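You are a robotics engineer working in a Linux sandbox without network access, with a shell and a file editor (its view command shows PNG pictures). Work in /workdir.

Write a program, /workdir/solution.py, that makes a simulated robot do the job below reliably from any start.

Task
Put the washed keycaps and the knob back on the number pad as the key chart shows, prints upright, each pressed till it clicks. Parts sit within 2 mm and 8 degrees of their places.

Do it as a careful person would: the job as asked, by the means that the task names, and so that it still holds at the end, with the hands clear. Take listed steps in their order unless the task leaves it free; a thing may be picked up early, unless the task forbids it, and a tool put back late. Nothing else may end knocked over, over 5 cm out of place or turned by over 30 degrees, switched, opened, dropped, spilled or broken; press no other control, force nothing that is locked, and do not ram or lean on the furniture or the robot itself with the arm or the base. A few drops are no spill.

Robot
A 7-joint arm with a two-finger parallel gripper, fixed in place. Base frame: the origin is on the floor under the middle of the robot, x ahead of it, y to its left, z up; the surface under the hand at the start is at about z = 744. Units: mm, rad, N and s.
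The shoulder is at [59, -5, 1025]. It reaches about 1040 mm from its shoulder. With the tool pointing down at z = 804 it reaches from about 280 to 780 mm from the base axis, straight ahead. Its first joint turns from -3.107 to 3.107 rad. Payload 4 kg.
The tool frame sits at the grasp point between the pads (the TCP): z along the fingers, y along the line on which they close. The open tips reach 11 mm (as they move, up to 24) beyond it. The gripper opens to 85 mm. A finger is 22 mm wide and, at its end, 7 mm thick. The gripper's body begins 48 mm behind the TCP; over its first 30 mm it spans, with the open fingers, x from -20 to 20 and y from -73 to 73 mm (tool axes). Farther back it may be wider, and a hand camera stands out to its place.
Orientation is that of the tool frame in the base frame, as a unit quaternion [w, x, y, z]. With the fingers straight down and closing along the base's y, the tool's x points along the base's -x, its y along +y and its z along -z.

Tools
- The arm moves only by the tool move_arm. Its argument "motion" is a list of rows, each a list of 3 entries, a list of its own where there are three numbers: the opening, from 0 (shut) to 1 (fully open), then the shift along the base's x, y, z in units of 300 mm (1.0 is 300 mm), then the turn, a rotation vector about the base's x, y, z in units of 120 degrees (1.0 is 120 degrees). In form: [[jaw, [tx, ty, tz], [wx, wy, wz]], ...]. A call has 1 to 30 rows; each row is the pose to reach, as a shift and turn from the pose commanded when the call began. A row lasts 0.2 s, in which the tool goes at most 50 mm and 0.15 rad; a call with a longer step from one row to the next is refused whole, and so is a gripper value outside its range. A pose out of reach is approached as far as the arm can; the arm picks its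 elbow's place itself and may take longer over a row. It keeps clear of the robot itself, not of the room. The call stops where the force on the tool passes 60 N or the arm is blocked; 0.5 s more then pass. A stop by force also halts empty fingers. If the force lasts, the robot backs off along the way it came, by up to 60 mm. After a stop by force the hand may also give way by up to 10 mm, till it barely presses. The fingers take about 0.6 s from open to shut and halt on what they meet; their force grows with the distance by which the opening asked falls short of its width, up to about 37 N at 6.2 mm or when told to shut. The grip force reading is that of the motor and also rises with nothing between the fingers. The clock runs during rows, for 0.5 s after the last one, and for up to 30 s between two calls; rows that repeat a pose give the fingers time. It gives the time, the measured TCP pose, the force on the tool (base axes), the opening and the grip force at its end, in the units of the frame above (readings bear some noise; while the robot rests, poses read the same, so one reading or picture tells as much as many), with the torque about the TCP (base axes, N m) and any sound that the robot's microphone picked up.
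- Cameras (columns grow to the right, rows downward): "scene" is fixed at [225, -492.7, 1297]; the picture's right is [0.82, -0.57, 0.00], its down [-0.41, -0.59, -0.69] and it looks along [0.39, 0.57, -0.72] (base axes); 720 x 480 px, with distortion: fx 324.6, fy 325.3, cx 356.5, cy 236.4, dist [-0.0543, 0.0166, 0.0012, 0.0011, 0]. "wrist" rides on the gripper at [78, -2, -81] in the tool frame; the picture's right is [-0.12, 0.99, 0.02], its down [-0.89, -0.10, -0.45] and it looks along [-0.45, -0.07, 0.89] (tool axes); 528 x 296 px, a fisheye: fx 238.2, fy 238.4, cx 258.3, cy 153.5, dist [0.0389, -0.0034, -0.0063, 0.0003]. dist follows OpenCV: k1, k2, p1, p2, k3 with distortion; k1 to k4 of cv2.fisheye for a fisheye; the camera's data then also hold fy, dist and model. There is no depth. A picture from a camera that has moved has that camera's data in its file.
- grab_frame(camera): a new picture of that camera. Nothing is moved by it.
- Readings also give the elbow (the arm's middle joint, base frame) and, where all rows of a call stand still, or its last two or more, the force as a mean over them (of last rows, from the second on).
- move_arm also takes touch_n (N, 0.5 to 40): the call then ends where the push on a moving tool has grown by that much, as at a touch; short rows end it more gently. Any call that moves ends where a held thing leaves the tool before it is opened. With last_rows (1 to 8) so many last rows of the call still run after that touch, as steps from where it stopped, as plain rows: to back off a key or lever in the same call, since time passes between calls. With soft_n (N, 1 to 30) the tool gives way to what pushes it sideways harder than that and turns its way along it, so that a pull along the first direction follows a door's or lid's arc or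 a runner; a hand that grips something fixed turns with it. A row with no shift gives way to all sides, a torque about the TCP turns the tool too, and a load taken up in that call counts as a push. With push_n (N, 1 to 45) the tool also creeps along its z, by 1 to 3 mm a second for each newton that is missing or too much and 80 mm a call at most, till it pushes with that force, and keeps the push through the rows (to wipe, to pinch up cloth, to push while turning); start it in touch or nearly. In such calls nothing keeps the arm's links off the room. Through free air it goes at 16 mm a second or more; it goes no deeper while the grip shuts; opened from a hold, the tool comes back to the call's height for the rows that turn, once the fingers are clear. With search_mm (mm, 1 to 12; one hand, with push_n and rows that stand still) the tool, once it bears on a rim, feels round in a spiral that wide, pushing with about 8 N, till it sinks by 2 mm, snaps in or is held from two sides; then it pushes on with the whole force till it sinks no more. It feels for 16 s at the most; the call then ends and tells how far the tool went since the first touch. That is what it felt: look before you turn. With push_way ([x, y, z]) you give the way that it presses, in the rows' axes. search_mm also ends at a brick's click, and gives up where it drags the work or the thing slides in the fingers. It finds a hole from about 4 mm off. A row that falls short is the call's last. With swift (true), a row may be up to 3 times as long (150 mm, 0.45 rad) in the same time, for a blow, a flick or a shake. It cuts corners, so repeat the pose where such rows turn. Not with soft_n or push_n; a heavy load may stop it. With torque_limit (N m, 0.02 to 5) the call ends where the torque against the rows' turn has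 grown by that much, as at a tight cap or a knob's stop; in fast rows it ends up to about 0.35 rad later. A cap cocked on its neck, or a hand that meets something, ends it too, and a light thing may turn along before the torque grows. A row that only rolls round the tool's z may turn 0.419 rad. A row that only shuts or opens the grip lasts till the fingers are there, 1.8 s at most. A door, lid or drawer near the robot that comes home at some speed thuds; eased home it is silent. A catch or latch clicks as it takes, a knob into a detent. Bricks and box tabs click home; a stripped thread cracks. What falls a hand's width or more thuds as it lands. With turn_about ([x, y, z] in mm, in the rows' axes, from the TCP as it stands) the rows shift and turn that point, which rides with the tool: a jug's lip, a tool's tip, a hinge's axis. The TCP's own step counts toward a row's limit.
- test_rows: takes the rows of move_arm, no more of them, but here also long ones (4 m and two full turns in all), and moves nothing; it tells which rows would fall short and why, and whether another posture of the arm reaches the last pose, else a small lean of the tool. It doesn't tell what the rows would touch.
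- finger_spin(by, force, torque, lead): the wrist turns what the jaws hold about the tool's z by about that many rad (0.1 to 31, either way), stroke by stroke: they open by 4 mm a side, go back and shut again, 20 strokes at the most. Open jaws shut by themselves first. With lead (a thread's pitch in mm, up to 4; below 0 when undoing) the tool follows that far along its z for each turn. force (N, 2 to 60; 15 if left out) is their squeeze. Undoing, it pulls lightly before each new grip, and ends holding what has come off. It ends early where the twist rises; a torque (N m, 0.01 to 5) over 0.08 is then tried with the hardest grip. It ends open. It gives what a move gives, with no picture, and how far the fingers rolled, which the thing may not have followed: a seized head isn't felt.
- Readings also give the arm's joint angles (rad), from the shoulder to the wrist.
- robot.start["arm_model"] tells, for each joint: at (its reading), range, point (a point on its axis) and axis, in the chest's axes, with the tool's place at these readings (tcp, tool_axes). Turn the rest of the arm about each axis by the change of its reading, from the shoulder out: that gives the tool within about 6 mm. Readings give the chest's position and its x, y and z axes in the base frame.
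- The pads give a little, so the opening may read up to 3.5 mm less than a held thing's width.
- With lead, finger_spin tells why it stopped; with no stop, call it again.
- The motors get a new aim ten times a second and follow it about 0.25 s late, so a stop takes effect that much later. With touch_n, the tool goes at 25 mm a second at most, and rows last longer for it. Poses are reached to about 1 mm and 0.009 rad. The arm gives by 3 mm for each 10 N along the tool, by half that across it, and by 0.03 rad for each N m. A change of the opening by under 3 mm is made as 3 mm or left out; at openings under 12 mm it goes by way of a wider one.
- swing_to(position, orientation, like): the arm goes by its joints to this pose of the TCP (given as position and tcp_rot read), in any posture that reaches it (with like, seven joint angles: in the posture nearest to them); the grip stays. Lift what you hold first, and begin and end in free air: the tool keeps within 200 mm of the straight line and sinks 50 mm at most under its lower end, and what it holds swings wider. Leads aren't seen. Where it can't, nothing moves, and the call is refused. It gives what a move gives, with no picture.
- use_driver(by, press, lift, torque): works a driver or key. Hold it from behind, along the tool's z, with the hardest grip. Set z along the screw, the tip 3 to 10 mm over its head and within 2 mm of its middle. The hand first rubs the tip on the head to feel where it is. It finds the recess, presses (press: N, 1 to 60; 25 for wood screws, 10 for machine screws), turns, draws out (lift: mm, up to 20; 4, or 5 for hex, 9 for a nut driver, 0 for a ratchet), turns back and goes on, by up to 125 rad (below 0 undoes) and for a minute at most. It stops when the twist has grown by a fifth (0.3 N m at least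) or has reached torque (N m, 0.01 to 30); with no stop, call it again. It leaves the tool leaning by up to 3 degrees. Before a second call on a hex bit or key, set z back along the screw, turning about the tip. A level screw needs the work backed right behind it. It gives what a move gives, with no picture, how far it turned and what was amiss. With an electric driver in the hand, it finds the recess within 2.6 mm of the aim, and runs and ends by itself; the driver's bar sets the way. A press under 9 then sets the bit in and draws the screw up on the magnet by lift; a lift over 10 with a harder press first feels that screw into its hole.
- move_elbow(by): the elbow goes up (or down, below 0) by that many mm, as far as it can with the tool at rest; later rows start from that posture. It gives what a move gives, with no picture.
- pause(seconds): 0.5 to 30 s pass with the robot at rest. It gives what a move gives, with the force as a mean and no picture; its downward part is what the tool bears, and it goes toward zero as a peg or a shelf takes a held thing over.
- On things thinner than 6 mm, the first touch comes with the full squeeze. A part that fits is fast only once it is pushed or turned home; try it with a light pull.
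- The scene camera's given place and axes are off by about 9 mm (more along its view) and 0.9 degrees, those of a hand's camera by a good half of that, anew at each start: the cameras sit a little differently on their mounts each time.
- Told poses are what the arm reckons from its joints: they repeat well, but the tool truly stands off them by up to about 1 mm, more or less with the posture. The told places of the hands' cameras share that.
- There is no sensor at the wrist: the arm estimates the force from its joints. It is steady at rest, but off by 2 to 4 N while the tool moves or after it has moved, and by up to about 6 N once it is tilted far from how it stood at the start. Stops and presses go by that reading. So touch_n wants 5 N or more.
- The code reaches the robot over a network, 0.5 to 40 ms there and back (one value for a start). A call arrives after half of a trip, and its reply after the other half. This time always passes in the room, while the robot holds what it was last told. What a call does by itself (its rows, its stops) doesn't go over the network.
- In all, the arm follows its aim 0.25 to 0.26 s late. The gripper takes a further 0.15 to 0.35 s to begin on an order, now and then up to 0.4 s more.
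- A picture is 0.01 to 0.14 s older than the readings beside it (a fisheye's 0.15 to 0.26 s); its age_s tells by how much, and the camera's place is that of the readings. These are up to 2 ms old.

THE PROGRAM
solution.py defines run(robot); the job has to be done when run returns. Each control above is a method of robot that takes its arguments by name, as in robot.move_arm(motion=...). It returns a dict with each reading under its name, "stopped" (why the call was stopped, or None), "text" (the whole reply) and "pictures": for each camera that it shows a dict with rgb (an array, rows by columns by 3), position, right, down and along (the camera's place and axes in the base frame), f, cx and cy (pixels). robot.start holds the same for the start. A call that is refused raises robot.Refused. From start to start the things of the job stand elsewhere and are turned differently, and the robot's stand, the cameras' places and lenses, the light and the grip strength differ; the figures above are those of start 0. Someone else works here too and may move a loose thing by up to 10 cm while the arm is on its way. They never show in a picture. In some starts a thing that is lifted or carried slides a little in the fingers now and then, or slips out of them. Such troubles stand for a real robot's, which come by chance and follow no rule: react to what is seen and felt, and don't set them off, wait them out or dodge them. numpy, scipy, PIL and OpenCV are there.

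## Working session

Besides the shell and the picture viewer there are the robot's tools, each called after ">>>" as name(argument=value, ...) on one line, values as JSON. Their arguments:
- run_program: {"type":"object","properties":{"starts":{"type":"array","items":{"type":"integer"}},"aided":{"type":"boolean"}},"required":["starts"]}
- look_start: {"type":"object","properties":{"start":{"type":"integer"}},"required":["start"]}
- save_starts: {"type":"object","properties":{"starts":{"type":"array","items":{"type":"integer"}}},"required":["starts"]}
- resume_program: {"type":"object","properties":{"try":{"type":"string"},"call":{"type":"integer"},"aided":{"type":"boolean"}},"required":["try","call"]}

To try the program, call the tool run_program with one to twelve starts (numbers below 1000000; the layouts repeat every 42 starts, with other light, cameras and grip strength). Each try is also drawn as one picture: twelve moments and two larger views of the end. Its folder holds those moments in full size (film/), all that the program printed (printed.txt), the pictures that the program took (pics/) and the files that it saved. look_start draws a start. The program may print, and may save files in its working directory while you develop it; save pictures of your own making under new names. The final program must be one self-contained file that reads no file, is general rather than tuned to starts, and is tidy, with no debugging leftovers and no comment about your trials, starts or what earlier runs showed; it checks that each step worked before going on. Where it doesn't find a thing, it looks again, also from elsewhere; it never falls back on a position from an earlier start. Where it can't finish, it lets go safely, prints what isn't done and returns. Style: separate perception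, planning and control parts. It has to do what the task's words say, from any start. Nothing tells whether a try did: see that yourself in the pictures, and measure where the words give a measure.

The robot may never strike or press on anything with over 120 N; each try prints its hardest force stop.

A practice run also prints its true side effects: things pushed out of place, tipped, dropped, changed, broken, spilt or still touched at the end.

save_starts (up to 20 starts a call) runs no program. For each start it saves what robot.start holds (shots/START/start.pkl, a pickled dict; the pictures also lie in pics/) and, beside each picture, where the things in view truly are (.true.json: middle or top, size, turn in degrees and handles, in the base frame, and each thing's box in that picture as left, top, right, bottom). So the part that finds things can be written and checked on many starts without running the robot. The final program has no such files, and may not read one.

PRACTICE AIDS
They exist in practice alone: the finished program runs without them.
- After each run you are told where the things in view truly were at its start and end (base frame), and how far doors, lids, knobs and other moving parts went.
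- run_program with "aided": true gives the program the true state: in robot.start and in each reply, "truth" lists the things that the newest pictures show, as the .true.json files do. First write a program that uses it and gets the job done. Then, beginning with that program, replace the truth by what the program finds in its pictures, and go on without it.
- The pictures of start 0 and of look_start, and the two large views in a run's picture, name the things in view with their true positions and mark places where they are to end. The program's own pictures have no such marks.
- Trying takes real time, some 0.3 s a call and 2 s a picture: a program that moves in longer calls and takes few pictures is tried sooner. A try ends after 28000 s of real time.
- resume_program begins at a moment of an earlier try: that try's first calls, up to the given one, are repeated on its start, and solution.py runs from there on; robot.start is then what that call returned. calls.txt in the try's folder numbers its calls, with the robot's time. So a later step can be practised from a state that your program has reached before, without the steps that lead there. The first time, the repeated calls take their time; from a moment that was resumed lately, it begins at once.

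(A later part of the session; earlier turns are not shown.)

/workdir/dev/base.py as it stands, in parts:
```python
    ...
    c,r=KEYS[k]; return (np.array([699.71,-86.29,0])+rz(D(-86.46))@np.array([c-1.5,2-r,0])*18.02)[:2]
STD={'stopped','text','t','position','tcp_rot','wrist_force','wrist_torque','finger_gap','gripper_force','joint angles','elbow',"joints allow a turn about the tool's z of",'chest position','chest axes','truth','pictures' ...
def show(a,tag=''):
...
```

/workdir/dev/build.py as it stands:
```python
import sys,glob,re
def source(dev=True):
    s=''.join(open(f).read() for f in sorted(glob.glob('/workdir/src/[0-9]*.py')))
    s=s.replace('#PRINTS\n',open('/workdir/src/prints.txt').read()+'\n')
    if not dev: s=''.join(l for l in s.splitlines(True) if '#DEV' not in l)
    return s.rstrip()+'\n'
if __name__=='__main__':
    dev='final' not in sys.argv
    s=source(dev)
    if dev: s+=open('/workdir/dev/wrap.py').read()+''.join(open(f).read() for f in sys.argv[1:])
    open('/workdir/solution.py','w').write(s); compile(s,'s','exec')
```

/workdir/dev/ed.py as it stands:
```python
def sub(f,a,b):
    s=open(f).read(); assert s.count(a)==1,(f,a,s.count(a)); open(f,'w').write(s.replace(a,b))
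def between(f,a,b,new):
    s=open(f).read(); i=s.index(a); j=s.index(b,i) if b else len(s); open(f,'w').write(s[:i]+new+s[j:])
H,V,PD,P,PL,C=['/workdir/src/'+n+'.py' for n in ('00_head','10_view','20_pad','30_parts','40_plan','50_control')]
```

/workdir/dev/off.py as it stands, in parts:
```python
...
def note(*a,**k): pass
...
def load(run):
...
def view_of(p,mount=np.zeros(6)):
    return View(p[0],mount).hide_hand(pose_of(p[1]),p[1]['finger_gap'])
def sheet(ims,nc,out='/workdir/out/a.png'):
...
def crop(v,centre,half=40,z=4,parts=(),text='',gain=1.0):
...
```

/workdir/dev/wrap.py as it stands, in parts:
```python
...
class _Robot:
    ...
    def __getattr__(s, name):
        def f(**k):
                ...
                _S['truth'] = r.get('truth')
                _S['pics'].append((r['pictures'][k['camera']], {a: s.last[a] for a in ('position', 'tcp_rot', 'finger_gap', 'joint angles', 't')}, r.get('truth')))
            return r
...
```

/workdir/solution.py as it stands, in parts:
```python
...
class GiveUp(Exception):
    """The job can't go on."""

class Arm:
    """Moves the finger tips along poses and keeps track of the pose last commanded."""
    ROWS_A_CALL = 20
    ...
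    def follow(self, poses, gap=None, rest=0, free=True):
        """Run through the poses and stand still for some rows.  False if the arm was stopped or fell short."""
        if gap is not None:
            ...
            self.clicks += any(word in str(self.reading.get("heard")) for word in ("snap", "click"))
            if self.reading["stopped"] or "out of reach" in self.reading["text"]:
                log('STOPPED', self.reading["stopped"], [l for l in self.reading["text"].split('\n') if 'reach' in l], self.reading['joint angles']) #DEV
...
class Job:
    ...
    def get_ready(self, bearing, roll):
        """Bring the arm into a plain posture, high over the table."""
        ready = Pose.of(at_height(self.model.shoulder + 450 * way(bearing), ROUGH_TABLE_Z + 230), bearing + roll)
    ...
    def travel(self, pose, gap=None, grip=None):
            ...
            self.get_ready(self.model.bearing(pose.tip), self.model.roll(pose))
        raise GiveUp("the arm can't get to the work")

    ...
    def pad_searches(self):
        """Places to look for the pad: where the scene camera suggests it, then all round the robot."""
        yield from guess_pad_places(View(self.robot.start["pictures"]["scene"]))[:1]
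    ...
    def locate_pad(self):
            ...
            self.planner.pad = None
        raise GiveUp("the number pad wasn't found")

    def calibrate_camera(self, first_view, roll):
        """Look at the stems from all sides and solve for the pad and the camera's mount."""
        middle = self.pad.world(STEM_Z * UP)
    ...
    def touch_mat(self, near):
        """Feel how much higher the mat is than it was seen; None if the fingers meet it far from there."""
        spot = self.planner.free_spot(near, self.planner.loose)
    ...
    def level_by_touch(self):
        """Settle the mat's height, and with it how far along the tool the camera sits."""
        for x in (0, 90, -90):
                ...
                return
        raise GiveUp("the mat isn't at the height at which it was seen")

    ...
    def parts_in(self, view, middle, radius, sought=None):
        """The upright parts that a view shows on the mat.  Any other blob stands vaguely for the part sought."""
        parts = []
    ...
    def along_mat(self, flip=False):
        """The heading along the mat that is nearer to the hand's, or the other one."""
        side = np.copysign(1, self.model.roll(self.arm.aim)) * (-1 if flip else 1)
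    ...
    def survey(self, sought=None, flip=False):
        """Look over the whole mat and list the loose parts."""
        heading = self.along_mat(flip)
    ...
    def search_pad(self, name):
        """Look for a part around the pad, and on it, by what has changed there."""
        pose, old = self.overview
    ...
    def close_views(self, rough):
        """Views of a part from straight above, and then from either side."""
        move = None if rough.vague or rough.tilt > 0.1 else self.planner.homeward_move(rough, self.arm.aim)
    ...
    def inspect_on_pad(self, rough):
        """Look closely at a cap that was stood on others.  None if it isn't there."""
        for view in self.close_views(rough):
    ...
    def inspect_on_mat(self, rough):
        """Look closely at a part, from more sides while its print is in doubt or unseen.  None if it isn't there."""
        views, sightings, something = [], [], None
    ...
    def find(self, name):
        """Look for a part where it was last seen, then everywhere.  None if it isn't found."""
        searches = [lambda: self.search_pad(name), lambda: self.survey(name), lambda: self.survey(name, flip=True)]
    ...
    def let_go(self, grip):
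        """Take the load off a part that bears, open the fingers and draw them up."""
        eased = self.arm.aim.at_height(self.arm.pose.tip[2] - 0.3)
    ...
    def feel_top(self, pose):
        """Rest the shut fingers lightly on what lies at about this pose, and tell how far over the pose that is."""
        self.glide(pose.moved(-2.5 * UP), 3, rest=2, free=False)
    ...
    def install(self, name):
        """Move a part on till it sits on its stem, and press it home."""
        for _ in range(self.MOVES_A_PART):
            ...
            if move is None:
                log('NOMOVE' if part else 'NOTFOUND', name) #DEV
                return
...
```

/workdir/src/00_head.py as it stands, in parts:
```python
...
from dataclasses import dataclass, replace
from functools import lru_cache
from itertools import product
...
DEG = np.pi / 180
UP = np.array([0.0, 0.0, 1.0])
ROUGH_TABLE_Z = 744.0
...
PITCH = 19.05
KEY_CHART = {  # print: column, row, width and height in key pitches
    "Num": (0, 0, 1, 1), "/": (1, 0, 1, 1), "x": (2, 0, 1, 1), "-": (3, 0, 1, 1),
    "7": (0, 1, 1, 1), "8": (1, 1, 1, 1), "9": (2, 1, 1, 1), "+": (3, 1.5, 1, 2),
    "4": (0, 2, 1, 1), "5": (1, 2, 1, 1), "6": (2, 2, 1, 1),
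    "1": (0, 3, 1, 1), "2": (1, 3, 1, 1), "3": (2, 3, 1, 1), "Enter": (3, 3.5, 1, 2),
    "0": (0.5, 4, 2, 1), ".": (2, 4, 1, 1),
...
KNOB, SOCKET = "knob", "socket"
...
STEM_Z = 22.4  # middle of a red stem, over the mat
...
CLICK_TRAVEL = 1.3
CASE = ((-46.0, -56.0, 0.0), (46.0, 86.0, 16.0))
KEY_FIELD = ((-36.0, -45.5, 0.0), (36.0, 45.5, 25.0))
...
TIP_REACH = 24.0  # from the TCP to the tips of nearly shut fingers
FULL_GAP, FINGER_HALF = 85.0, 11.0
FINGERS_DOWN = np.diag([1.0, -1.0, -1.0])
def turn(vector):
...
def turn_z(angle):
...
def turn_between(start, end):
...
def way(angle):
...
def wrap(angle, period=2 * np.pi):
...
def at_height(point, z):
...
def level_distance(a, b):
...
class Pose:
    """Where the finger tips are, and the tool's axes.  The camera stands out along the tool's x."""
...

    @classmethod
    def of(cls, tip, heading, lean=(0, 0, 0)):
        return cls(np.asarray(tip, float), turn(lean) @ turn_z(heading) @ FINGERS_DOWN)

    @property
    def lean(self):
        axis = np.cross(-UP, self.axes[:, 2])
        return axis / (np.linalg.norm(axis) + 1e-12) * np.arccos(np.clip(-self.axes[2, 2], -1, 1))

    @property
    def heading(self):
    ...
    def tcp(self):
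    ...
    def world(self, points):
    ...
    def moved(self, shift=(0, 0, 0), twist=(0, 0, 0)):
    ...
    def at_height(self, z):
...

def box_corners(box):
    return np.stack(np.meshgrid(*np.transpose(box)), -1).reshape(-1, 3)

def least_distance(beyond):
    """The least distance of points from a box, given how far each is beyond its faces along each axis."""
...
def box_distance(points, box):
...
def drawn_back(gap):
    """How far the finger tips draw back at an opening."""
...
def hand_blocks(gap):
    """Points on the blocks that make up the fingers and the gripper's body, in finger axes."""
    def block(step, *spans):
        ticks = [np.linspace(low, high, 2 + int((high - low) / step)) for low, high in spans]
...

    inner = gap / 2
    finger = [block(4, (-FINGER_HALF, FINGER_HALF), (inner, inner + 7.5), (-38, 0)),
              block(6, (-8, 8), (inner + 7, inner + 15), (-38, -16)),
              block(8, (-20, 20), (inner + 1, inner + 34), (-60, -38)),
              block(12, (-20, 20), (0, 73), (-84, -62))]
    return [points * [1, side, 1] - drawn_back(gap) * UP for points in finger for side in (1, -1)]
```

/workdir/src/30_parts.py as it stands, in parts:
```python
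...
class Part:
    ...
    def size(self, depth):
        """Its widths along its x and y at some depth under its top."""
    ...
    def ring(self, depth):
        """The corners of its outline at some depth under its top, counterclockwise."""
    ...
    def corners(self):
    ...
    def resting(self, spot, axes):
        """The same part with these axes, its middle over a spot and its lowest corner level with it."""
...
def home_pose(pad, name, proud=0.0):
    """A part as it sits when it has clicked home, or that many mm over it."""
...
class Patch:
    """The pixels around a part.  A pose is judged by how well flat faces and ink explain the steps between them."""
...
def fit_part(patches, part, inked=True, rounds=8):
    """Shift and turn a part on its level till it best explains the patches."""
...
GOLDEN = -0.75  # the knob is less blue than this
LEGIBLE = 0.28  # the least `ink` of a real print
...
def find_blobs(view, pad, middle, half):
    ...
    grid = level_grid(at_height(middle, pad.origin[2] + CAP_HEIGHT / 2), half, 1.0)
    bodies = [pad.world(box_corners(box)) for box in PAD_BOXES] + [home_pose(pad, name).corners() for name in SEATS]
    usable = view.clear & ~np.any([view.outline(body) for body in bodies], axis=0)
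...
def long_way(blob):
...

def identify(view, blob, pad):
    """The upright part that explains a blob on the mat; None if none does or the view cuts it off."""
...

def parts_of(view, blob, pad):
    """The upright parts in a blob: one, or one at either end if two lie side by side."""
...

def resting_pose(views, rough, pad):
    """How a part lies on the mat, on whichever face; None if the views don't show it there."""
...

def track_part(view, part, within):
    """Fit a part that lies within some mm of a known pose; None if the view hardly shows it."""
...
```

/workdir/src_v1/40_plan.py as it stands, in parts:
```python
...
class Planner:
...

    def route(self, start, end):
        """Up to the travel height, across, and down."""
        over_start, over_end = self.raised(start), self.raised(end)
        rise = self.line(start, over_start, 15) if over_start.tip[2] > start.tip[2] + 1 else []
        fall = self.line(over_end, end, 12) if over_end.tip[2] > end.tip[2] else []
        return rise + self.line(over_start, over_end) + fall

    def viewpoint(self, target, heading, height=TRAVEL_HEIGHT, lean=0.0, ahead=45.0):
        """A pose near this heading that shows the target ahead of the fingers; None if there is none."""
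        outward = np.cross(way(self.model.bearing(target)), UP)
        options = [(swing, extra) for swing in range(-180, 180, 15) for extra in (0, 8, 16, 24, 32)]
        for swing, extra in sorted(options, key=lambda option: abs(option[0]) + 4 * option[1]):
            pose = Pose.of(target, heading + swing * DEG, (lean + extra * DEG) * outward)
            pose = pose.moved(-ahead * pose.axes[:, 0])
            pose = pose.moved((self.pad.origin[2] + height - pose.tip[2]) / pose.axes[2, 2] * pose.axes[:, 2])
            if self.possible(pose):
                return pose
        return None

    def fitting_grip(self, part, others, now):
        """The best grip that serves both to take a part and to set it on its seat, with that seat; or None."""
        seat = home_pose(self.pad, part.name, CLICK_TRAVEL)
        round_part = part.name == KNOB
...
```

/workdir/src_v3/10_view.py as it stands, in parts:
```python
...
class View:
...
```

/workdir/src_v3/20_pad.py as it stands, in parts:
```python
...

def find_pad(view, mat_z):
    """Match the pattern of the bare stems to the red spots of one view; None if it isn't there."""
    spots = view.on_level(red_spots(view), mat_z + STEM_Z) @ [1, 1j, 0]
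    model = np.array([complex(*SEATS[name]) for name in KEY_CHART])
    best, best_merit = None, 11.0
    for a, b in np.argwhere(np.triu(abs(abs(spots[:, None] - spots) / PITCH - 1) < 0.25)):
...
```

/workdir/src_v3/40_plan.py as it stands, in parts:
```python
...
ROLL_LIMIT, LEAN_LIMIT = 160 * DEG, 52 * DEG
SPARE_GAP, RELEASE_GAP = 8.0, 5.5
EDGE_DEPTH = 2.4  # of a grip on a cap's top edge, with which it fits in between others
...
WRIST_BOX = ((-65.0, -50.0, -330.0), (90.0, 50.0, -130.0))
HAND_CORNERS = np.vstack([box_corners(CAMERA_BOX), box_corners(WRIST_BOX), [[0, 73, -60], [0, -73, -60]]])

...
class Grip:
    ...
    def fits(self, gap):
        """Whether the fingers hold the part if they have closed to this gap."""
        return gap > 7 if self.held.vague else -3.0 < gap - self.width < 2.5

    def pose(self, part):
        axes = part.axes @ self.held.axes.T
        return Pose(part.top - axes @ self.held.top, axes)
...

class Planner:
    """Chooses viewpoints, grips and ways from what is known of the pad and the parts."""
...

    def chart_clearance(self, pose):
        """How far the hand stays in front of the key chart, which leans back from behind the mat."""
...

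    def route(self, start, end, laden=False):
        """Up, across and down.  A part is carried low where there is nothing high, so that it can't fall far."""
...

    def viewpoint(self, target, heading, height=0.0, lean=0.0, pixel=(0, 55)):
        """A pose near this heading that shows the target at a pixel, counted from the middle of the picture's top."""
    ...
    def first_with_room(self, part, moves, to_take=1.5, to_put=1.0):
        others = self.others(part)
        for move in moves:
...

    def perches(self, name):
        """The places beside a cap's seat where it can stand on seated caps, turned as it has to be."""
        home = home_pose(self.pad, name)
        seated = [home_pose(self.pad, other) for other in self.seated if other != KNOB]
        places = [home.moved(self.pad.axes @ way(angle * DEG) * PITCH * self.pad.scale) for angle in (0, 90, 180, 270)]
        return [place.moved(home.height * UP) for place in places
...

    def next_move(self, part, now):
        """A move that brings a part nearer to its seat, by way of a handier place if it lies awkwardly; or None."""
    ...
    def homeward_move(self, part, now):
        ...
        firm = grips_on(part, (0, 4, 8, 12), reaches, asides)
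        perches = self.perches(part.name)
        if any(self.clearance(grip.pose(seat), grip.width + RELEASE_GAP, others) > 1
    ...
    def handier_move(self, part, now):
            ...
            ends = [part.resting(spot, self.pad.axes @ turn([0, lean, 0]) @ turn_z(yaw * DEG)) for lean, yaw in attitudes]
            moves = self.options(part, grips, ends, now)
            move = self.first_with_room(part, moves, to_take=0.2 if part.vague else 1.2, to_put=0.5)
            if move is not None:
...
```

View /workdir/out/a.png

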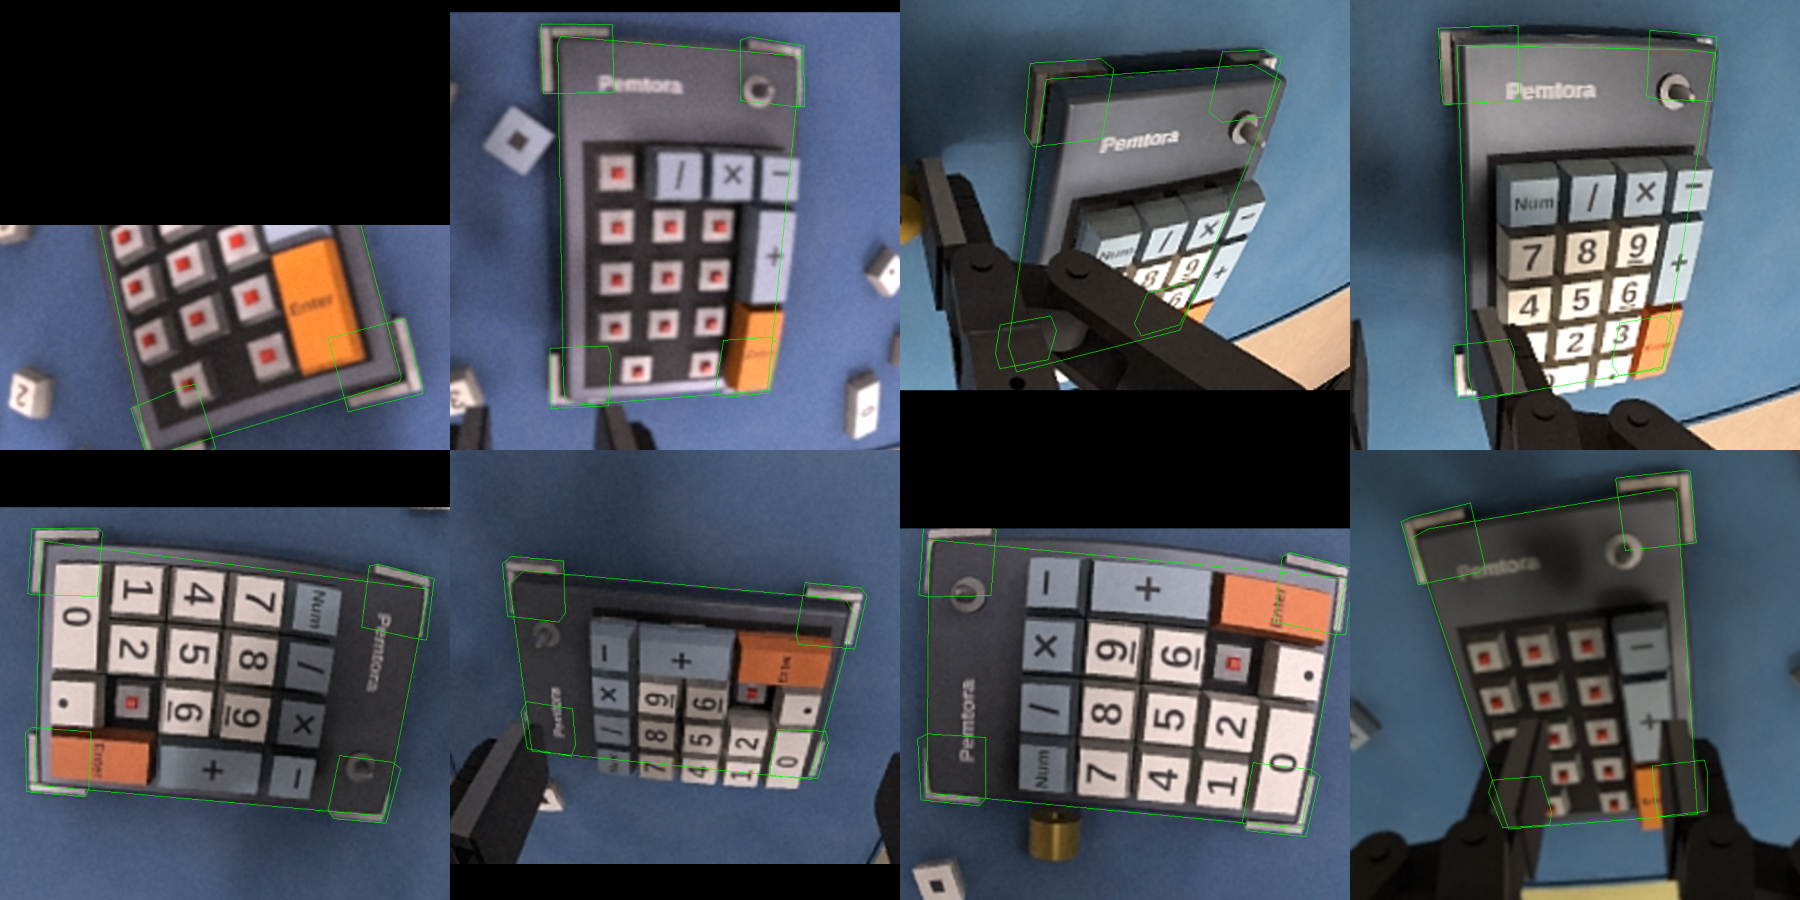

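```bash
cd /workdir && python3 - <<'E'
exec(open('/workdir/dev/ed.py').read())
between(H,'def box_corners','def least_distance','''def box_points(box, step=np.inf):
    """A box's corners, and points all through it about a step apart."""
    ticks = [np.linspace(low, high, 2 + int((high - low) / step)) for low, high in np.transpose(box)]
    return np.stack(np.meshgrid(*ticks), -1).reshape(-1, 3)


''')
between(H,'    def block(step','    return [points * [1, side','''    inner = gap / 2
    finger = [box_points(((-FINGER_HALF, inner, -38), (FINGER_HALF, inner + 7.5, 0)), 4),
              box_points(((-8, inner + 7, -38), (8, inner + 15, -16)), 6),
              box_points(((-20, inner + 1, -60), (20, inner + 34, -38)), 8),
              box_points(((-20, 0, -84), (20, 73, -62)), 12)]
''')
sub(P,'pad.world(box_corners(box)) for box','pad.world(box_points(box, 25)) for box')
sub(PL,'box_corners(CAMERA_BOX), box_corners(WRIST_BOX)','box_points(CAMERA_BOX), box_points(WRIST_BOX)')

# find_pad for any set of bare stems
sub(PD,'''def find_pad(view, mat_z):
    """Match the pattern of the bare stems to the red spots of one view; None if it isn't there."""''','''def find_pad(view, mat_z, bare=KEY_CHART):
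    """Match the pattern of the bare stems to the red spots of one view; None if it isn't there."""''')
sub(PD,'''for name in KEY_CHART])
    best, best_merit = None, 11.0''','''for name in bare])
    best, best_merit = None, max(0.65 * len(bare), 6.5)''')

between(P,'def identify','def parts_of','''def looks_golden(view, mask):
    return mask.any() and np.percentile(view.blueness()[mask], 30) < GOLDEN


def identify(view, blob, pad):
    """The upright part that explains a blob on the mat; None if none does or the view cuts it off."""
    def shape(name, yaws):
        parts = [home_pose(pad, name).resting(at_height(blob.mean(0), pad.origin[2]), turn_z(yaw)) for yaw in yaws]
        return best_fit([patch], parts, inked=False)

    patch = Patch(view, blob, 3.0)
    spread, direction = long_way(blob)
    if spread < 75 and looks_golden(view, view.outline(blob)):
        part = shape(KNOB, [0])
    else:
        shapes = [shape("5", np.array([0, 30, 60]) * DEG)] if spread < 75 else []
        part = read_print(patch, shapes + ([shape("0", [direction])] if spread > 50 else []))
    overturned = part.resting(at_height(part.top, pad.origin[2]), part.axes @ FINGERS_DOWN)
    overturned = fit_part([patch], overturned, rounds=4)
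    upright = overturned.ink < LEGIBLE or overturned.misfit > part.misfit
    likely = part.misfit < 0.5 and (part.name == KNOB or part.ink > LEGIBLE)
    return part if upright and likely and Patch(view, part.corners(), 0).shown > 0.93 else None


''')
s=open(P).read().rstrip()+'''


def sits_right(view, seat):
    """Whether a view shows a part on its seat with its print upright."""
    seen = track_part(view, seat, 1.5)
    if seen is None:
        return False
    if seat.name == KNOB:
        return level_distance(seen.top, seat.top) < 3.5 and looks_golden(view, view.outline(seat.corners()))
    return seen.ink > LEGIBLE * 0.8 and level_distance(seen.top, seat.top) < 2.5 and abs(wrap(seen.yaw - seat.yaw)) < 7 * DEG


'''
s=s.replace('''    if seen is None:
        return False
    if seat.name''','''    if seen is None:
        return False
    log('  set' if seat.top[2] > 0 else '', show(seen), (seen.top - seat.top)[:2], round(wrap(seen.yaw - seat.yaw) / DEG, 1)) #DEV
    if seat.name''')
open(P,'w').write(s)

between(PL,'class Planner:','    def chart_clearance','''class Scene:
    """What is known of the pad and the parts."""

    def __init__(self):
        self.pad = None
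        self.loose = []
        self.seated = []
        self.astray = False  # a part may lie anywhere and anyhow, also on top of the keys
        self.empty_grabs = []  # where the fingers didn't get hold of a vague part

    @property
    def missing(self):
        return [name for name in ORDER if name not in self.seated]

    def others(self, part):
        loose = [other for other in self.loose if other is not part]
        return loose + [home_pose(self.pad, name) for name in self.seated]

    def forget(self, part):
        self.loose = [other for other in self.loose if part.distance(other.middle[None]) > 3]

    def remember(self, *parts):
        """Note where parts lie.  A vague one doesn't replace one that was seen well; after each empty grab at it
        another turn is assumed, and after three it is ignored."""
        for part in sorted(parts, key=lambda part: part.vague):
            if part.vague:
                grabs = sum(level_distance(part.top, spot) < 8 for spot in self.empty_grabs)
                if grabs > 2 or any(other.distance(part.middle[None]) < 3 for other in self.loose):
                    continue
                part = part.moved(twist=(0, 0, 45)[grabs] * DEG * UP)
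            self.forget(part)
            self.loose.insert(0, part)

    def seat(self, name):
        self.seated.append(name)
        self.loose = [part for part in self.loose if part.name != name]

    def floor_z(self, point):
        """The height of what lies under a point: the mat, the pad or a seated part."""
        local = at_height(self.pad.local(point), 1)
        tops = [self.pad.world(box[1])[2] for box in (CASE, KEY_FIELD) if box_distance(local, box) < 0]
        homes = [home_pose(self.pad, name) for name in self.seated]
        tops += [home.top[2] for home in homes if home.distance(at_height(point, home.top[2])[None]) < 3.5]
        return max(tops, default=self.pad.origin[2])

    def perches(self, name):
        """The places beside a cap's seat where it can stand on seated caps, turned as it has to be."""
        home = home_pose(self.pad, name)
        seated = [home_pose(self.pad, other) for other in self.seated if other != KNOB]
        steps = [self.pad.axes @ way(angle * DEG) * PITCH * self.pad.scale for angle in (0, 90, 180, 270)]
        return [home.moved(step + home.height * UP) for step in steps
                if all(any(cap.distance(corner[None] + step) < 1 for cap in seated) for corner in home.ring(0))]


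class Planner:
    """Chooses viewpoints, ways and moves."""

    def __init__(self, scene, model, camera):
        self.scene = scene
        self.model = model
        self.camera = camera  # a view of the hand camera in finger axes

    @property
    def pad(self):
        return self.scene.pad

    # ---- room ----

    @property
    def travel_z(self):
        return self.pad.world((SEARCH_HEIGHT if self.scene.astray else TRAVEL_HEIGHT) * UP)[2]

    def raised(self, pose):
        return pose.at_height(max(self.travel_z, pose.tip[2]))

''')
between(PL,'    def perches(self, name):\n        """The places beside a cap\'s seat where it can stand on seated caps, turned as it has to be."""\n        home = home_pose(self.pad, name)\n        seated = [home_pose(self.pad, other) for other in self.seated if other != KNOB]\n        places','    def next_move','')
s=open(PL).read(); i=s.index('class Planner')
s=s[:i]+s[i:].replace('self.others(','self.scene.others(').replace('self.perches(','self.scene.perches(')
open(PL,'w').write(s)
between(PL,'    def route(','    def viewpoint','''    def route(self, start, end):
        """Up, across and down."""
        over_start, over_end = self.raised(start), self.raised(end)
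        rise = self.line(start, over_start, 15) if over_start.tip[2] > start.tip[2] + 1 else []
        fall = self.line(over_end, end, 12) if over_end.tip[2] > end.tip[2] else []
        return rise + self.line(over_start, over_end) + fall

    def laden_route(self, start, end):
        """The way for a held part: low where there is nothing high, so that it can't fall far."""
        def lifted(pose):
            low = self.pad.beside_case(pose.tip) > 55 and pose.axes[2, 2] < -0.95
            return pose.at_height(max(low_z, pose.tip[2])) if low else self.raised(pose)

        low_z = self.pad.origin[2] + CARRY_HEIGHT
        if level_distance(start.tip, end.tip) < 1.3 * PITCH and start.tip[2] > max(low_z, end.tip[2] - 3):
            over_start, over_end = (pose.at_height(start.tip[2] + 4) for pose in (start, end))
            return [over_start] * 2 + self.line(over_start, over_end, 11) + [over_end] + self.line(over_end, end, 6)
        over_start, over_end = lifted(start), lifted(end)
        across = [lifted(pose) for pose in self.line(start.at_height(low_z), end.at_height(low_z), 26)]
        return self.line(start, over_start, 15) + [over_start] + across + [over_end] + self.line(over_end, end, 12)

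''')
sub(PL,'''        return gap > 7 if self.held.vague else -3.0 < gap - self.width < 2.5''','''        if self.held.vague:
            return 7 < gap < np.linalg.norm(self.held.size(self.held.height)) + 1
        return -3.0 < gap - self.width < 2.5''')
sub(PL,'''            moves = self.options(part, grips, ends, now)
''','''            steady = [end for end in ends if end.middle[2] - spot[2] < 14]
            moves = self.options(part, grips, steady, now)
''')
E
cat > src/50_control.py <<'E'
# ======================================================================================================
# Control
# ======================================================================================================

class GiveUp(Exception):
    """The job can't go on."""


class Arm:
    """Moves the finger tips along poses and keeps track of the pose last commanded."""
    ROWS_A_CALL = 20

    def __init__(self, robot, planner):
        self.robot = robot
        self.planner = planner
        self.model = planner.model
        self.reading = robot.start
        self.aim = self.pose
        self.trust = 0.0  # the weight of the reckoned aim against the pose read after a free move
        self.asked_gap = min(self.gap, FULL_GAP)
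        self.mount = np.zeros(6)
        self.clicks = 0

    @property
    def pose(self):
        return Pose.read(self.reading)

    @property
    def gap(self):
        return self.reading["finger_gap"]

    @property
    def angles(self):
        return self.reading["joint angles"]

    @property
    def side(self):
        """The sign of the wrist's roll."""
        return np.copysign(1, self.model.roll(self.aim))

    force = property(lambda self: np.array(self.reading.get("mean force", self.reading["wrist_force"]))) #DEV
    def follow(self, poses, gap=None, rest=0, free=True):
        """Run through the poses and stand still for some rows.  False if the arm was stopped or fell short."""
        if gap is not None:
            self.asked_gap = float(np.clip(gap, 0, FULL_GAP))
        for first in range(0, len(poses), self.ROWS_A_CALL):
            batch = poses[first:first + self.ROWS_A_CALL]
            if first + self.ROWS_A_CALL >= len(poses):
                batch = batch + batch[-1:] * rest
            rows = [[self.asked_gap / FULL_GAP, ((pose.tcp - self.aim.tcp) / 300).tolist(),
                     (turn_between(self.aim.axes, pose.axes) / (120 * DEG)).tolist()] for pose in batch]
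            self.reading = self.robot.move_arm(motion=rows)
            self.clicks += any(word in str(self.reading.get("heard")) for word in ("snap", "click"))
            if self.reading["stopped"] or "out of reach" in self.reading["text"]:
                log('STOPPED', self.reading["stopped"], [l for l in self.reading["text"].split('\n') if 'reach' in l], self.angles) #DEV
                self.aim, self.trust = self.pose, 0.0
                return False
            self.aim = batch[-1]
        miss, twist = self.pose.tip - self.aim.tip, turn_between(self.aim.axes, self.pose.axes)
        if free and (np.linalg.norm(miss) < 1.5 or not self.trust):
            self.aim = self.aim.moved((1 - self.trust) * miss, (1 - self.trust) * twist)
            self.trust = min(1 / (2 - self.trust), 0.9)
        if free and np.linalg.norm(miss) >= 1.5: log('MISS', miss, self.force, self.angles) #DEV
        return True

    def glide(self, pose, step, gap=None, rest=0, free=True):
        return self.follow(self.planner.line(self.aim, pose, step), gap, rest, free)

    def set_gap(self, gap):
        self.follow([self.aim], gap, free=False)

    def by_joints(self, control, **how):
        """Run a control that chooses its own way.  False if it is refused or stopped."""
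        try:
            self.reading = control(**how)
        except self.robot.Refused:
            log('REFUSED', how) #DEV
            return False
        self.aim, self.trust = self.pose, 0.0
        return not self.reading["stopped"]

    def keep_elbow_up(self):
        if abs(self.angles[2]) > 0.6:
            old = self.angles #DEV
            self.by_joints(self.robot.move_elbow, by=200)
            log('  elbow', old, self.angles) #DEV

    def get_ready(self, bearing, roll):
        """Bring the arm into a plain posture, high over the table."""
        ready = Pose.of(at_height(self.model.shoulder + 450 * way(bearing), ROUGH_TABLE_Z + 230), bearing + roll)
        if self.aim.tip[2] < ROUGH_TABLE_Z + 150:
            self.glide(self.aim.at_height(ROUGH_TABLE_Z + 100), 15)
            self.glide(Pose(ready.tip, self.aim.axes), 33)
        x, y, z, w = Rotation.from_matrix(ready.axes).as_quat()
        if not self.by_joints(self.robot.swing_to, position=ready.tcp.tolist(), orientation=[w, x, y, z],
                              like=[bearing, 0.4, 0.0, 1.5, 0.0, 1.25, roll]):
            self.glide(ready, 33)

    def travel(self, pose, gap=None):
        """Take the empty hand to a pose, from a plain posture if the arm falls short at first."""
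        for _ in range(2):
            if self.follow(self.planner.route(self.aim, pose), gap, rest=3):
                return
            self.get_ready(self.model.bearing(pose.tip), self.model.roll(pose))
        raise GiveUp("the arm can't get to the work")

    def look(self):
        picture = self.robot.grab_frame(camera="wrist")["pictures"]["wrist"]
        return View(picture, self.mount).hide_hand(self.pose, self.gap)

    def look_at(self, target, heading, gap=None, **how):
        pose = self.planner.viewpoint(target, heading, **how)
        if pose is not None:
            self.travel(pose, gap)
        return self.look()


class Scout:
    """Moves the camera about to find the pad and the parts, and keeps the scene up to date."""
    PAD_VIEWS = (  # quarter turns of the wrist, height, lean in degrees, and the pixel at which the pad is to show
        (1.5, 63, 0, (0, 115)), (1, 58, 0, (0, 85)), (0.6, 78, 22, (0, 80)), (0, 78, 0, (145, 85)),
        (0, 58, 0, (95, 90)), (0, 58, 0, (-95, 90)), (0, 78, 0, (-145, 85)), (-0.6, 78, 22, (0, 80)),
        (-1.5, 63, 0, (0, 115)), (-1, 58, 0, (0, 85)))
    LOOKS_A_PART = 15

    def __init__(self, arm):
        self.arm = arm
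        self.planner = arm.planner
        self.model = arm.model
        self.scene = arm.planner.scene
        self.pad_views = []
        self.overview = None  # the hand's pose and its view of the pad when all on it was last known to be in order

    @property
    def pad(self):
        return self.scene.pad

    # ---- the pad ----

    def pad_searches(self):
        """Places to look for the pad: where the scene camera suggests it, then all round the robot."""
        robot = self.arm.robot
        yield from guess_pad_places(View(robot.start["pictures"]["scene"]))[:1]
        yield from guess_pad_places(View(robot.grab_frame(camera="scene")["pictures"]["scene"]))[:1]
        for bearing in (0, 30, 60, -30, -60, -90):
            yield from guess_pad_places(self.arm.look())[:1]
            yield at_height(self.model.shoulder + 570 * way(bearing * DEG), ROUGH_TABLE_Z)

    def locate_pad(self):
        roll = np.copysign(np.pi / 2, self.arm.angles[6])
        for place in self.pad_searches():
            bearing = self.model.bearing(place)
            distance = min(level_distance(place, self.model.shoulder), 640)
            above = self.model.shoulder + distance * way(bearing) - 20 * way(bearing + roll)
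            self.arm.get_ready(bearing, roll)
            self.arm.glide(Pose.of(at_height(above, ROUGH_TABLE_Z + 120), bearing + roll), 33, FULL_GAP, rest=2)
            view = self.arm.look()
            self.scene.pad = find_pad(view, ROUGH_TABLE_Z)
            log('rough', self.pad, self.arm.angles) #DEV
            if self.pad is not None and self.calibrate_camera(view, roll):
                return
            self.scene.pad = None
        raise GiveUp("the number pad wasn't found")

    def calibrate_camera(self, first_view, roll):
        """Look at the stems from all sides and solve for the pad and the camera's mount."""
        middle = self.pad.world(STEM_Z * UP)
        bearing = self.model.bearing(middle)
        self.pad_views = [first_view] + [
            self.arm.look_at(middle, bearing + share * roll, height=height, lean=lean * DEG, pixel=pixel)
            for share, height, lean, pixel in self.PAD_VIEWS]
        solved = calibrate(self.pad_views, self.pad)
        if solved is not None:
            self.scene.pad, self.arm.mount = solved
        return solved is not None

    def touch_mat(self, near):
        """Feel how much higher the mat is than it was seen; None if the fingers meet it far from there."""
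        arm, spot = self.arm, self.planner.free_spot(near, self.scene.loose)
        pose = Pose.of(spot, self.model.bearing(spot) + arm.side * np.pi / 2)
        arm.travel(pose.moved(10 * UP), gap=0)
        for depth in (-2, 3, 7):
            arm.glide(pose.moved(-depth * UP), 2.5, rest=2, free=False)
            if arm.pose.tip[2] > arm.aim.tip[2] + 1.5:
                break
        error = arm.pose.tip[2] + drawn_back(0) - spot[2]
        log('touch', error, arm.force) #DEV
        return error if abs(error) < 5.5 else None

    def level_by_touch(self):
        """Settle the mat's height, and with it how far along the tool the camera sits."""
        for x in (0, 90, -90):
            error = self.touch_mat(self.pad.world([x, -90, 0]))
            solved = error is not None and calibrate(self.pad_views, self.pad, self.pad.origin[2] + error)
            if solved:
                self.scene.pad, self.arm.mount = solved
                self.scene.loose = [part.moved(error * UP) for part in self.scene.loose]
                return
        raise GiveUp("the mat isn't at the height at which it was seen")

    def along_mat(self, flip=False):
        """The heading along the mat that is nearer to the hand's, or the other one."""
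        return self.pad.yaw + np.pi * ((self.arm.side > 0) != flip)

    def look_over_pad(self, flip=False):
        view = self.arm.look_at(self.pad.world([0, 10, STEM_Z]), self.along_mat(flip), gap=0, height=75, pixel=(0, 82))
        return self.arm.aim, view

    def review_pad(self):
        """Look at the pad as in the overview.  If it has been shifted, the scene and the overview follow it."""
        pose, old = self.overview
        self.arm.travel(pose, gap=0)
        view = self.arm.look()
        bare = [name for name in self.scene.missing if name != KNOB]
        in_place = len(match_stems(view, self.pad.stems(bare), 2.5)[0])
        in_place += sum(sits_right(view, home_pose(self.pad, name)) for name in self.scene.seated[:6])
        if in_place > 4:
            return view
        pad = find_pad(view, self.pad.origin[2], bare)
        log('SHIFTED', in_place, pad) #DEV
        if pad is None or level_distance(pad.origin, self.pad.origin) < 1:
            raise GiveUp("the number pad isn't where it was")
        spin = pad.axes @ self.pad.axes.T
        old.place, old.axes = pad.origin + spin @ (old.place - self.pad.origin), spin @ old.axes
        self.overview = Pose(pad.origin + spin @ (pose.tip - self.pad.origin), spin @ pose.axes), old
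        self.scene.pad = replace(pad, scale=self.pad.scale)
        return self.review_pad()

    def check_seated(self):
        """Look at the seated parts, from both sides if need be; one that doesn't sit right is missing again."""
        doubtful = self.scene.seated
        for flip in (False, True):
            if doubtful:
                view = self.look_over_pad(flip)[1]
                note('final', rough=None, pad=self.pad, mount=self.arm.mount, seated=list(self.scene.seated)) #DEV
                doubtful = [name for name in doubtful if not sits_right(view, home_pose(self.pad, name))]
                if doubtful: log('DOUBT', doubtful) #DEV
        self.scene.seated = [name for name in self.scene.seated if name not in doubtful]

    # ---- the loose parts ----

    def parts_in(self, view, middle, radius, sought=None):
        """The upright parts that a view shows on the mat.  Any other blob stands vaguely for the part sought."""
        parts = []
        for blob in find_blobs(view, self.pad, middle, radius + 40):
            if level_distance(blob.mean(0), middle) < radius:
                found = [part for part in parts_of(view, blob, self.pad) if part.name not in self.scene.seated]
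                if sought and not found:
                    found = [vague_part(sought, view, blob, self.pad.origin[2], self.pad.scale)]
                parts += found
        return parts

    def survey(self, sought=None, flip=False):
        """Look over the whole mat and list the loose parts."""
        heading, near_end = self.along_mat(flip), np.copysign(1, self.pad.local(self.arm.aim.tip)[0])
        sightings = []
        for x in (280, 190, 100, 0, -100, -190, -280):
            view = self.arm.look_at(self.pad.world([near_end * x, 0, 0]), heading, FULL_GAP, height=85, pixel=(0, 88))
            parts = self.parts_in(view, view.place, 190, sought)
            sightings += [(np.linalg.norm(part.top - view.place), part) for part in parts]
            note('survey', rough=None, pad=self.pad, mount=self.arm.mount) #DEV
        self.scene.loose = []
        self.scene.remember(*(part for _, part in sorted(sightings, key=lambda sighting: -sighting[0])))
        log('survey', len(self.scene.loose), 'lacks', [n for n in self.scene.missing if n not in [p.name for p in self.scene.loose if not p.vague]], 'vague', [self.pad.local(p.top)[:2] for p in self.scene.loose if p.vague], 'unsure', [(p.name, round(p.misfit, 2), round(p.lead, 2)) for p in self.scene.loose if not p.sure]) #DEV

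    def search_pad(self, name):
        """Look for a part around the pad, and on it, by what has changed there."""
        view = self.review_pad()
        note('search', rough=None, pad=self.pad, mount=self.arm.mount, name=name, seated=list(self.scene.seated)) #DEV
        self.scene.remember(*self.parts_in(view, self.pad.origin, 130, name))
        changes = find_changes(self.overview[1], view, self.pad)
        for blob in [blob for blob in changes if self.pad.beside_case(blob.mean(0)) < 5][:1]:
            self.scene.remember(vague_part(name, view, blob, self.scene.floor_z(blob.mean(0)), self.pad.scale))
            log('change', len(blob), self.pad.local(blob.mean(0))) #DEV

    def suspect_misread(self, name):
        """Let the parts whose reading is in doubt, or that were read twice, stand for the one sought."""
        names = [part.name for part in self.scene.loose]
        self.scene.loose = [part if part.sure and names.count(part.name) == 1 else replace(part, name=name, vague=True)
                            for part in self.scene.loose]

    def close_views(self, rough):
        """Views of a part from straight above, and then from either side."""
        move = None if rough.vague or rough.tilt > 0.1 else self.planner.homeward_move(rough, self.arm.aim)
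        heading = move.grip.pose(rough).heading if move else self.model.bearing(rough.top)
        height = rough.top[2] - self.pad.origin[2] + 15
        for pixel in ((0, 55), (-100, 75), (100, 75)):
            yield self.arm.look_at(rough.middle, heading, gap=30, height=height, pixel=pixel)

    def inspect_on_pad(self, rough):
        """Look closely at a cap that was stood on others.  None if it isn't there."""
        for view in self.close_views(rough):
            part = track_part(view, rough, 4.5)
            note('inspect', rough=rough, pad=self.pad, mount=self.arm.mount) #DEV
            if part is not None and part.ink > LEGIBLE:
                return part
        return None

    def inspect_on_mat(self, rough):
        """Look closely at a part, from more sides while its print is in doubt or unseen.  None if it isn't there."""
        views, sightings = [], []
        for view in self.close_views(rough):
            views.append(view)
            note('inspect', rough=rough, pad=self.pad, mount=self.arm.mount, seated=list(self.scene.seated)) #DEV
            for part in self.parts_in(view, rough.middle, 45, rough.name):
                if level_distance(part.middle, rough.middle) < 14:
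                    sightings.append(part)
                elif part.sure:
                    self.scene.remember(part)
            if any(part.sure for part in sightings):
                return max(sightings, key=lambda part: part.sure)
        if not sightings:
            self.scene.remember(*self.parts_in(views[0], rough.middle, 130))
            self.scene.remember(*self.parts_in(views[0], rough.middle, 45, rough.name))
            return None
        return weigh_sightings(views, sightings, rough.name, self.pad)

    def find(self, name):
        """Look for a part where it was last seen, then everywhere.  None if it isn't found."""
        scene = self.scene
        searches = [self.search_pad, self.survey, self.suspect_misread, partial(self.survey, flip=True)]
        for _ in range(self.LOOKS_A_PART):
            while searches and all(part.name != name for part in scene.loose):
                scene.astray = True
                searches.pop(0)(name)
            rough = min((part for part in scene.loose if part.name == name), default=None,
                        key=lambda part: 0 if part.sure else 1 + level_distance(part.top, self.pad.origin))
            if rough is None:
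                break
            if self.pad.local(rough.middle)[2] < CASE[1][2]:
                part = self.inspect_on_mat(rough)
            else:
                part = rough if rough.vague else self.inspect_on_pad(rough)
            scene.forget(rough)
            log('inspect', name, show(part), *(('moved', part.top - rough.top, round(wrap(part.yaw - rough.yaw) / DEG), 'lead', round(part.lead, 2), 'vague' * part.vague, round(part.tilt / DEG) or '') if part else (self.pad.local(rough.top),))) #DEV
            if part is not None:
                scene.forget(part)
                scene.loose.insert(0, part)
                if part.name == name:
                    return part
        return None


class Fitter:
    """Takes the parts to their stems and presses them home."""
    PRESS_FORCES = (14.0, 22.0, 29.0, 36.0, 43.0)
    MOVES_A_PART = 12

    def __init__(self, scout):
        self.scout = scout
        self.arm = scout.arm
        self.planner = scout.planner
        self.scene = scout.scene
        self.grip = None  # on the part in the fingers
        self.first_force = 0

    @property
    def pad(self):
        return self.scene.pad

    @property
    def holding(self):
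        return self.grip is not None and self.grip.fits(self.arm.gap) and self.arm.gap > self.arm.asked_gap + 0.5

    def take(self, part, grip):
        """Grip a part.  False, with the hand open and lifted, if the fingers don't close on it as they should."""
        arm, pose = self.arm, grip.pose(part)
        arm.travel(pose.moved(20 * UP), grip.opening)
        log('  take', grip.held.top, 'lean', round(np.linalg.norm(pose.lean) / DEG), 'roll', round(arm.model.roll(pose) / DEG), round(grip.cover, 2), arm.angles) #DEV
        if arm.glide(pose, 7, rest=1) and arm.pose.tip[2] < pose.tip[2] + 1.5:
            arm.set_gap(0 if part.vague else grip.width - SQUEEZE)
            log('  gap', round(grip.width, 1), arm.gap, arm.reading['gripper_force']) #DEV
            if grip.fits(arm.gap):
                self.grip = Grip(replace(grip.held, top=arm.pose.local(part.top) * [1, 0, 1]), arm.gap, grip.cover)
                return True
            arm.set_gap(grip.opening)
        log('NOGRIP', part.name, arm.pose.tip - pose.tip) #DEV
        arm.glide(arm.aim.moved(20 * UP), 7)
        return False

    def carry(self, end):
        """Take the held part to a little over a pose.  False if it is lost on the way."""
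        arm, grip = self.arm, self.grip
        over = grip.pose(end).moved((13 if end.name == KNOB else 8) * UP)
        for _ in range(2):
            arrived = arm.follow(self.planner.laden_route(arm.aim, over), rest=3)
            if not arrived:
                arm.follow([arm.aim], rest=2)
            if not self.holding:
                log('LOST', end.name, arm.gap, self.pad.local(arm.pose.tip)) #DEV
                self.grip, self.scene.astray = None, True
                arm.glide(self.planner.raised(arm.aim), 15)
                return False
            if arrived:
                return True
        raise GiveUp("the arm can't carry a part to its place")

    def lower(self, pose):
        """Lower the held part to about this pose of the hand till it bears, and tell how far over the pose that is."""
        for depth in (1.0, 3.0, 5.0):
            went = self.arm.glide(pose.moved(-depth * UP), 2.5, rest=2, free=False)
            over = self.arm.pose.tip[2] - pose.tip[2]
            if over + depth > 0.45 or not went:
                break
        log('  lower', depth, self.arm.pose.tip - pose.tip, self.arm.force, self.arm.gap) #DEV
        return over

    def let_go(self):
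        """Take the load off a part that bears, open the fingers and draw them up."""
        arm = self.arm
        eased = arm.aim.at_height(arm.pose.tip[2] - 0.3)
        if eased.tip[2] > arm.aim.tip[2] + 0.5:
            arm.glide(eased, 2.5, free=False)
        arm.set_gap(self.grip.opening if self.grip.held.vague else self.grip.width + RELEASE_GAP)
        self.grip = None
        arm.glide(eased.moved(14 * UP), 6)

    def set_down(self, end):
        self.lower(self.grip.pose(end))
        self.let_go()
        self.scene.remember(end)

    def onto_stem(self, end):
        """Lower the held part onto its stem, feeling about if it bears on the stem's top.  False if it stays off it."""
        arm, pose = self.arm, self.grip.pose(end)
        proud = end.top[2] - home_pose(self.pad, end.name, CLICK_TRAVEL).top[2]
        for offset in ((0, 0, 0), (1.2, 0, 0), (-1.2, 0, 0), (0, 1.0, 0), (0, -1.0, 0)):
            trial = pose.moved(pose.axes @ offset)
            if any(offset):
                arm.follow([place.at_height(arm.pose.tip[2] + 2.5) for place in (arm.aim, trial, trial)], free=False)
            over = self.lower(trial) + proud - self.grip.sunk(arm.gap)
            if -2.5 < over < 1.9 or not self.holding:
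                return True
            if not 0 < over < 6:
                break
        return False

    def transfer(self, part, move):
        """Make a move.  True if it ended in an attempt at the stem, or the part was lost on its way there."""
        if not self.take(part, move.grip):
            if part.vague:
                self.scene.forget(part)
                self.scene.empty_grabs.append(part.top)
            return False
        self.scene.forget(part)
        self.scene.astray = False
        if self.carry(move.end):
            if not move.seats:
                self.set_down(move.end)
            elif self.onto_stem(move.end):
                self.let_go()
            elif log('BACK', part.name): pass #DEV
            elif self.carry(part):
                self.set_down(part)
        return move.seats

    def feel_top(self, pose):
        """Rest the shut fingers lightly on what lies at about this pose, and tell how far over the pose that is."""
        self.arm.glide(pose.moved(-2.5 * UP), 3, rest=2, free=False)
        return self.arm.pose.tip[2] + drawn_back(0) - pose.tip[2]

    def press(self, name, clicks):
        """Push straight down on a part with the shut fingers, harder step by step, till there is one more click."""
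        arm = self.arm
        touch = Pose(home_pose(self.pad, name, CLICK_TRAVEL).top, arm.aim.axes)
        arm.travel(touch.moved(8 * UP), gap=0)
        over, angles = self.feel_top(touch), arm.angles
        if not -2.1 < over < 1.2: log('HEIGHT', name, over) #DEV
        if -2.1 < over < 1.2:
            for step in range(self.first_force, len(self.PRESS_FORCES)):
                lead = arm.model.give(angles, touch.tip, -self.PRESS_FORCES[step] * UP)
                arm.glide(touch.moved((over - 0.8) * UP).moved(*lead), 5, rest=2, free=False)
                if arm.clicks > clicks:
                    self.first_force = max(step - 1, 0)
                    break
            force, before = arm.force, over #DEV
            over = self.feel_top(touch)
            log('  press' if arm.clicks > clicks else 'NOCLICK', name, round(before, 1), self.PRESS_FORCES[step], force, 'after', over.round(1)) #DEV
        arm.glide(touch.moved(8 * UP), 8)
        return arm.clicks > clicks and over < 0.3

    def install(self, name):
        """Move a part on till it sits on its stem, and press it home."""
        for _ in range(self.MOVES_A_PART):
            self.arm.keep_elbow_up()
            part = self.scout.find(name)
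            move = part and self.planner.next_move(part, self.arm.aim)
            if move is None:
                log('NOMOVE' if part else 'NOTFOUND', name) #DEV
                return
            clicks = self.arm.clicks
            if self.transfer(part, move):
                pose, view = self.scout.look_over_pad()
                note('set', rough=home_pose(self.pad, name, CLICK_TRAVEL), pad=self.pad, mount=self.arm.mount, seated=list(self.scene.seated)) #DEV
                if sits_right(view, home_pose(self.pad, name, CLICK_TRAVEL)) and self.press(name, clicks):
                    self.scout.overview = pose, view
                    self.scene.seat(name)
                    return
                log('MISSET', name) #DEV
                self.scene.astray = True
                self.scout.review_pad()
        log('TIRED', name) #DEV

    def put_down(self):
        """Stand a part that is still in the fingers on whatever lies under it."""
        if self.holding:
            hand, held = self.arm.pose, self.grip.held
            spot = hand.world(held.middle)
            self.set_down(held.resting(at_height(spot, self.scene.floor_z(spot)), hand.axes @ held.axes))

    def withdraw(self):
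        """Leave the work with an empty hand."""
        self.put_down()
        self.arm.get_ready(self.arm.model.bearing(self.arm.aim.tip), self.arm.model.roll(self.arm.aim))

    def work(self):
        scout = self.scout
        scout.locate_pad()
        scout.survey()
        scout.level_by_touch()
        scout.overview = scout.look_over_pad()
        for _ in range(2):
            self.scene.empty_grabs = []
            for name in self.scene.missing:
                self.install(name)
            scout.check_seated()
            if not self.scene.missing:
                break


def run(robot):
    scene = Scene()
    camera = View(robot.start["pictures"]["wrist"]).in_axes_of(Pose.read(robot.start))
    fitter = Fitter(Scout(Arm(robot, Planner(scene, ArmModel(robot.start), camera))))
    for stage in (fitter.work, fitter.withdraw):
        try:
            stage()
        except (GiveUp, robot.Refused) as trouble:
            log('GIVEUP', trouble) #DEV
            print(f"Stopped: {trouble}")
    if scene.missing:
        print("Not on the pad:", ", ".join(scene.missing))
    else:
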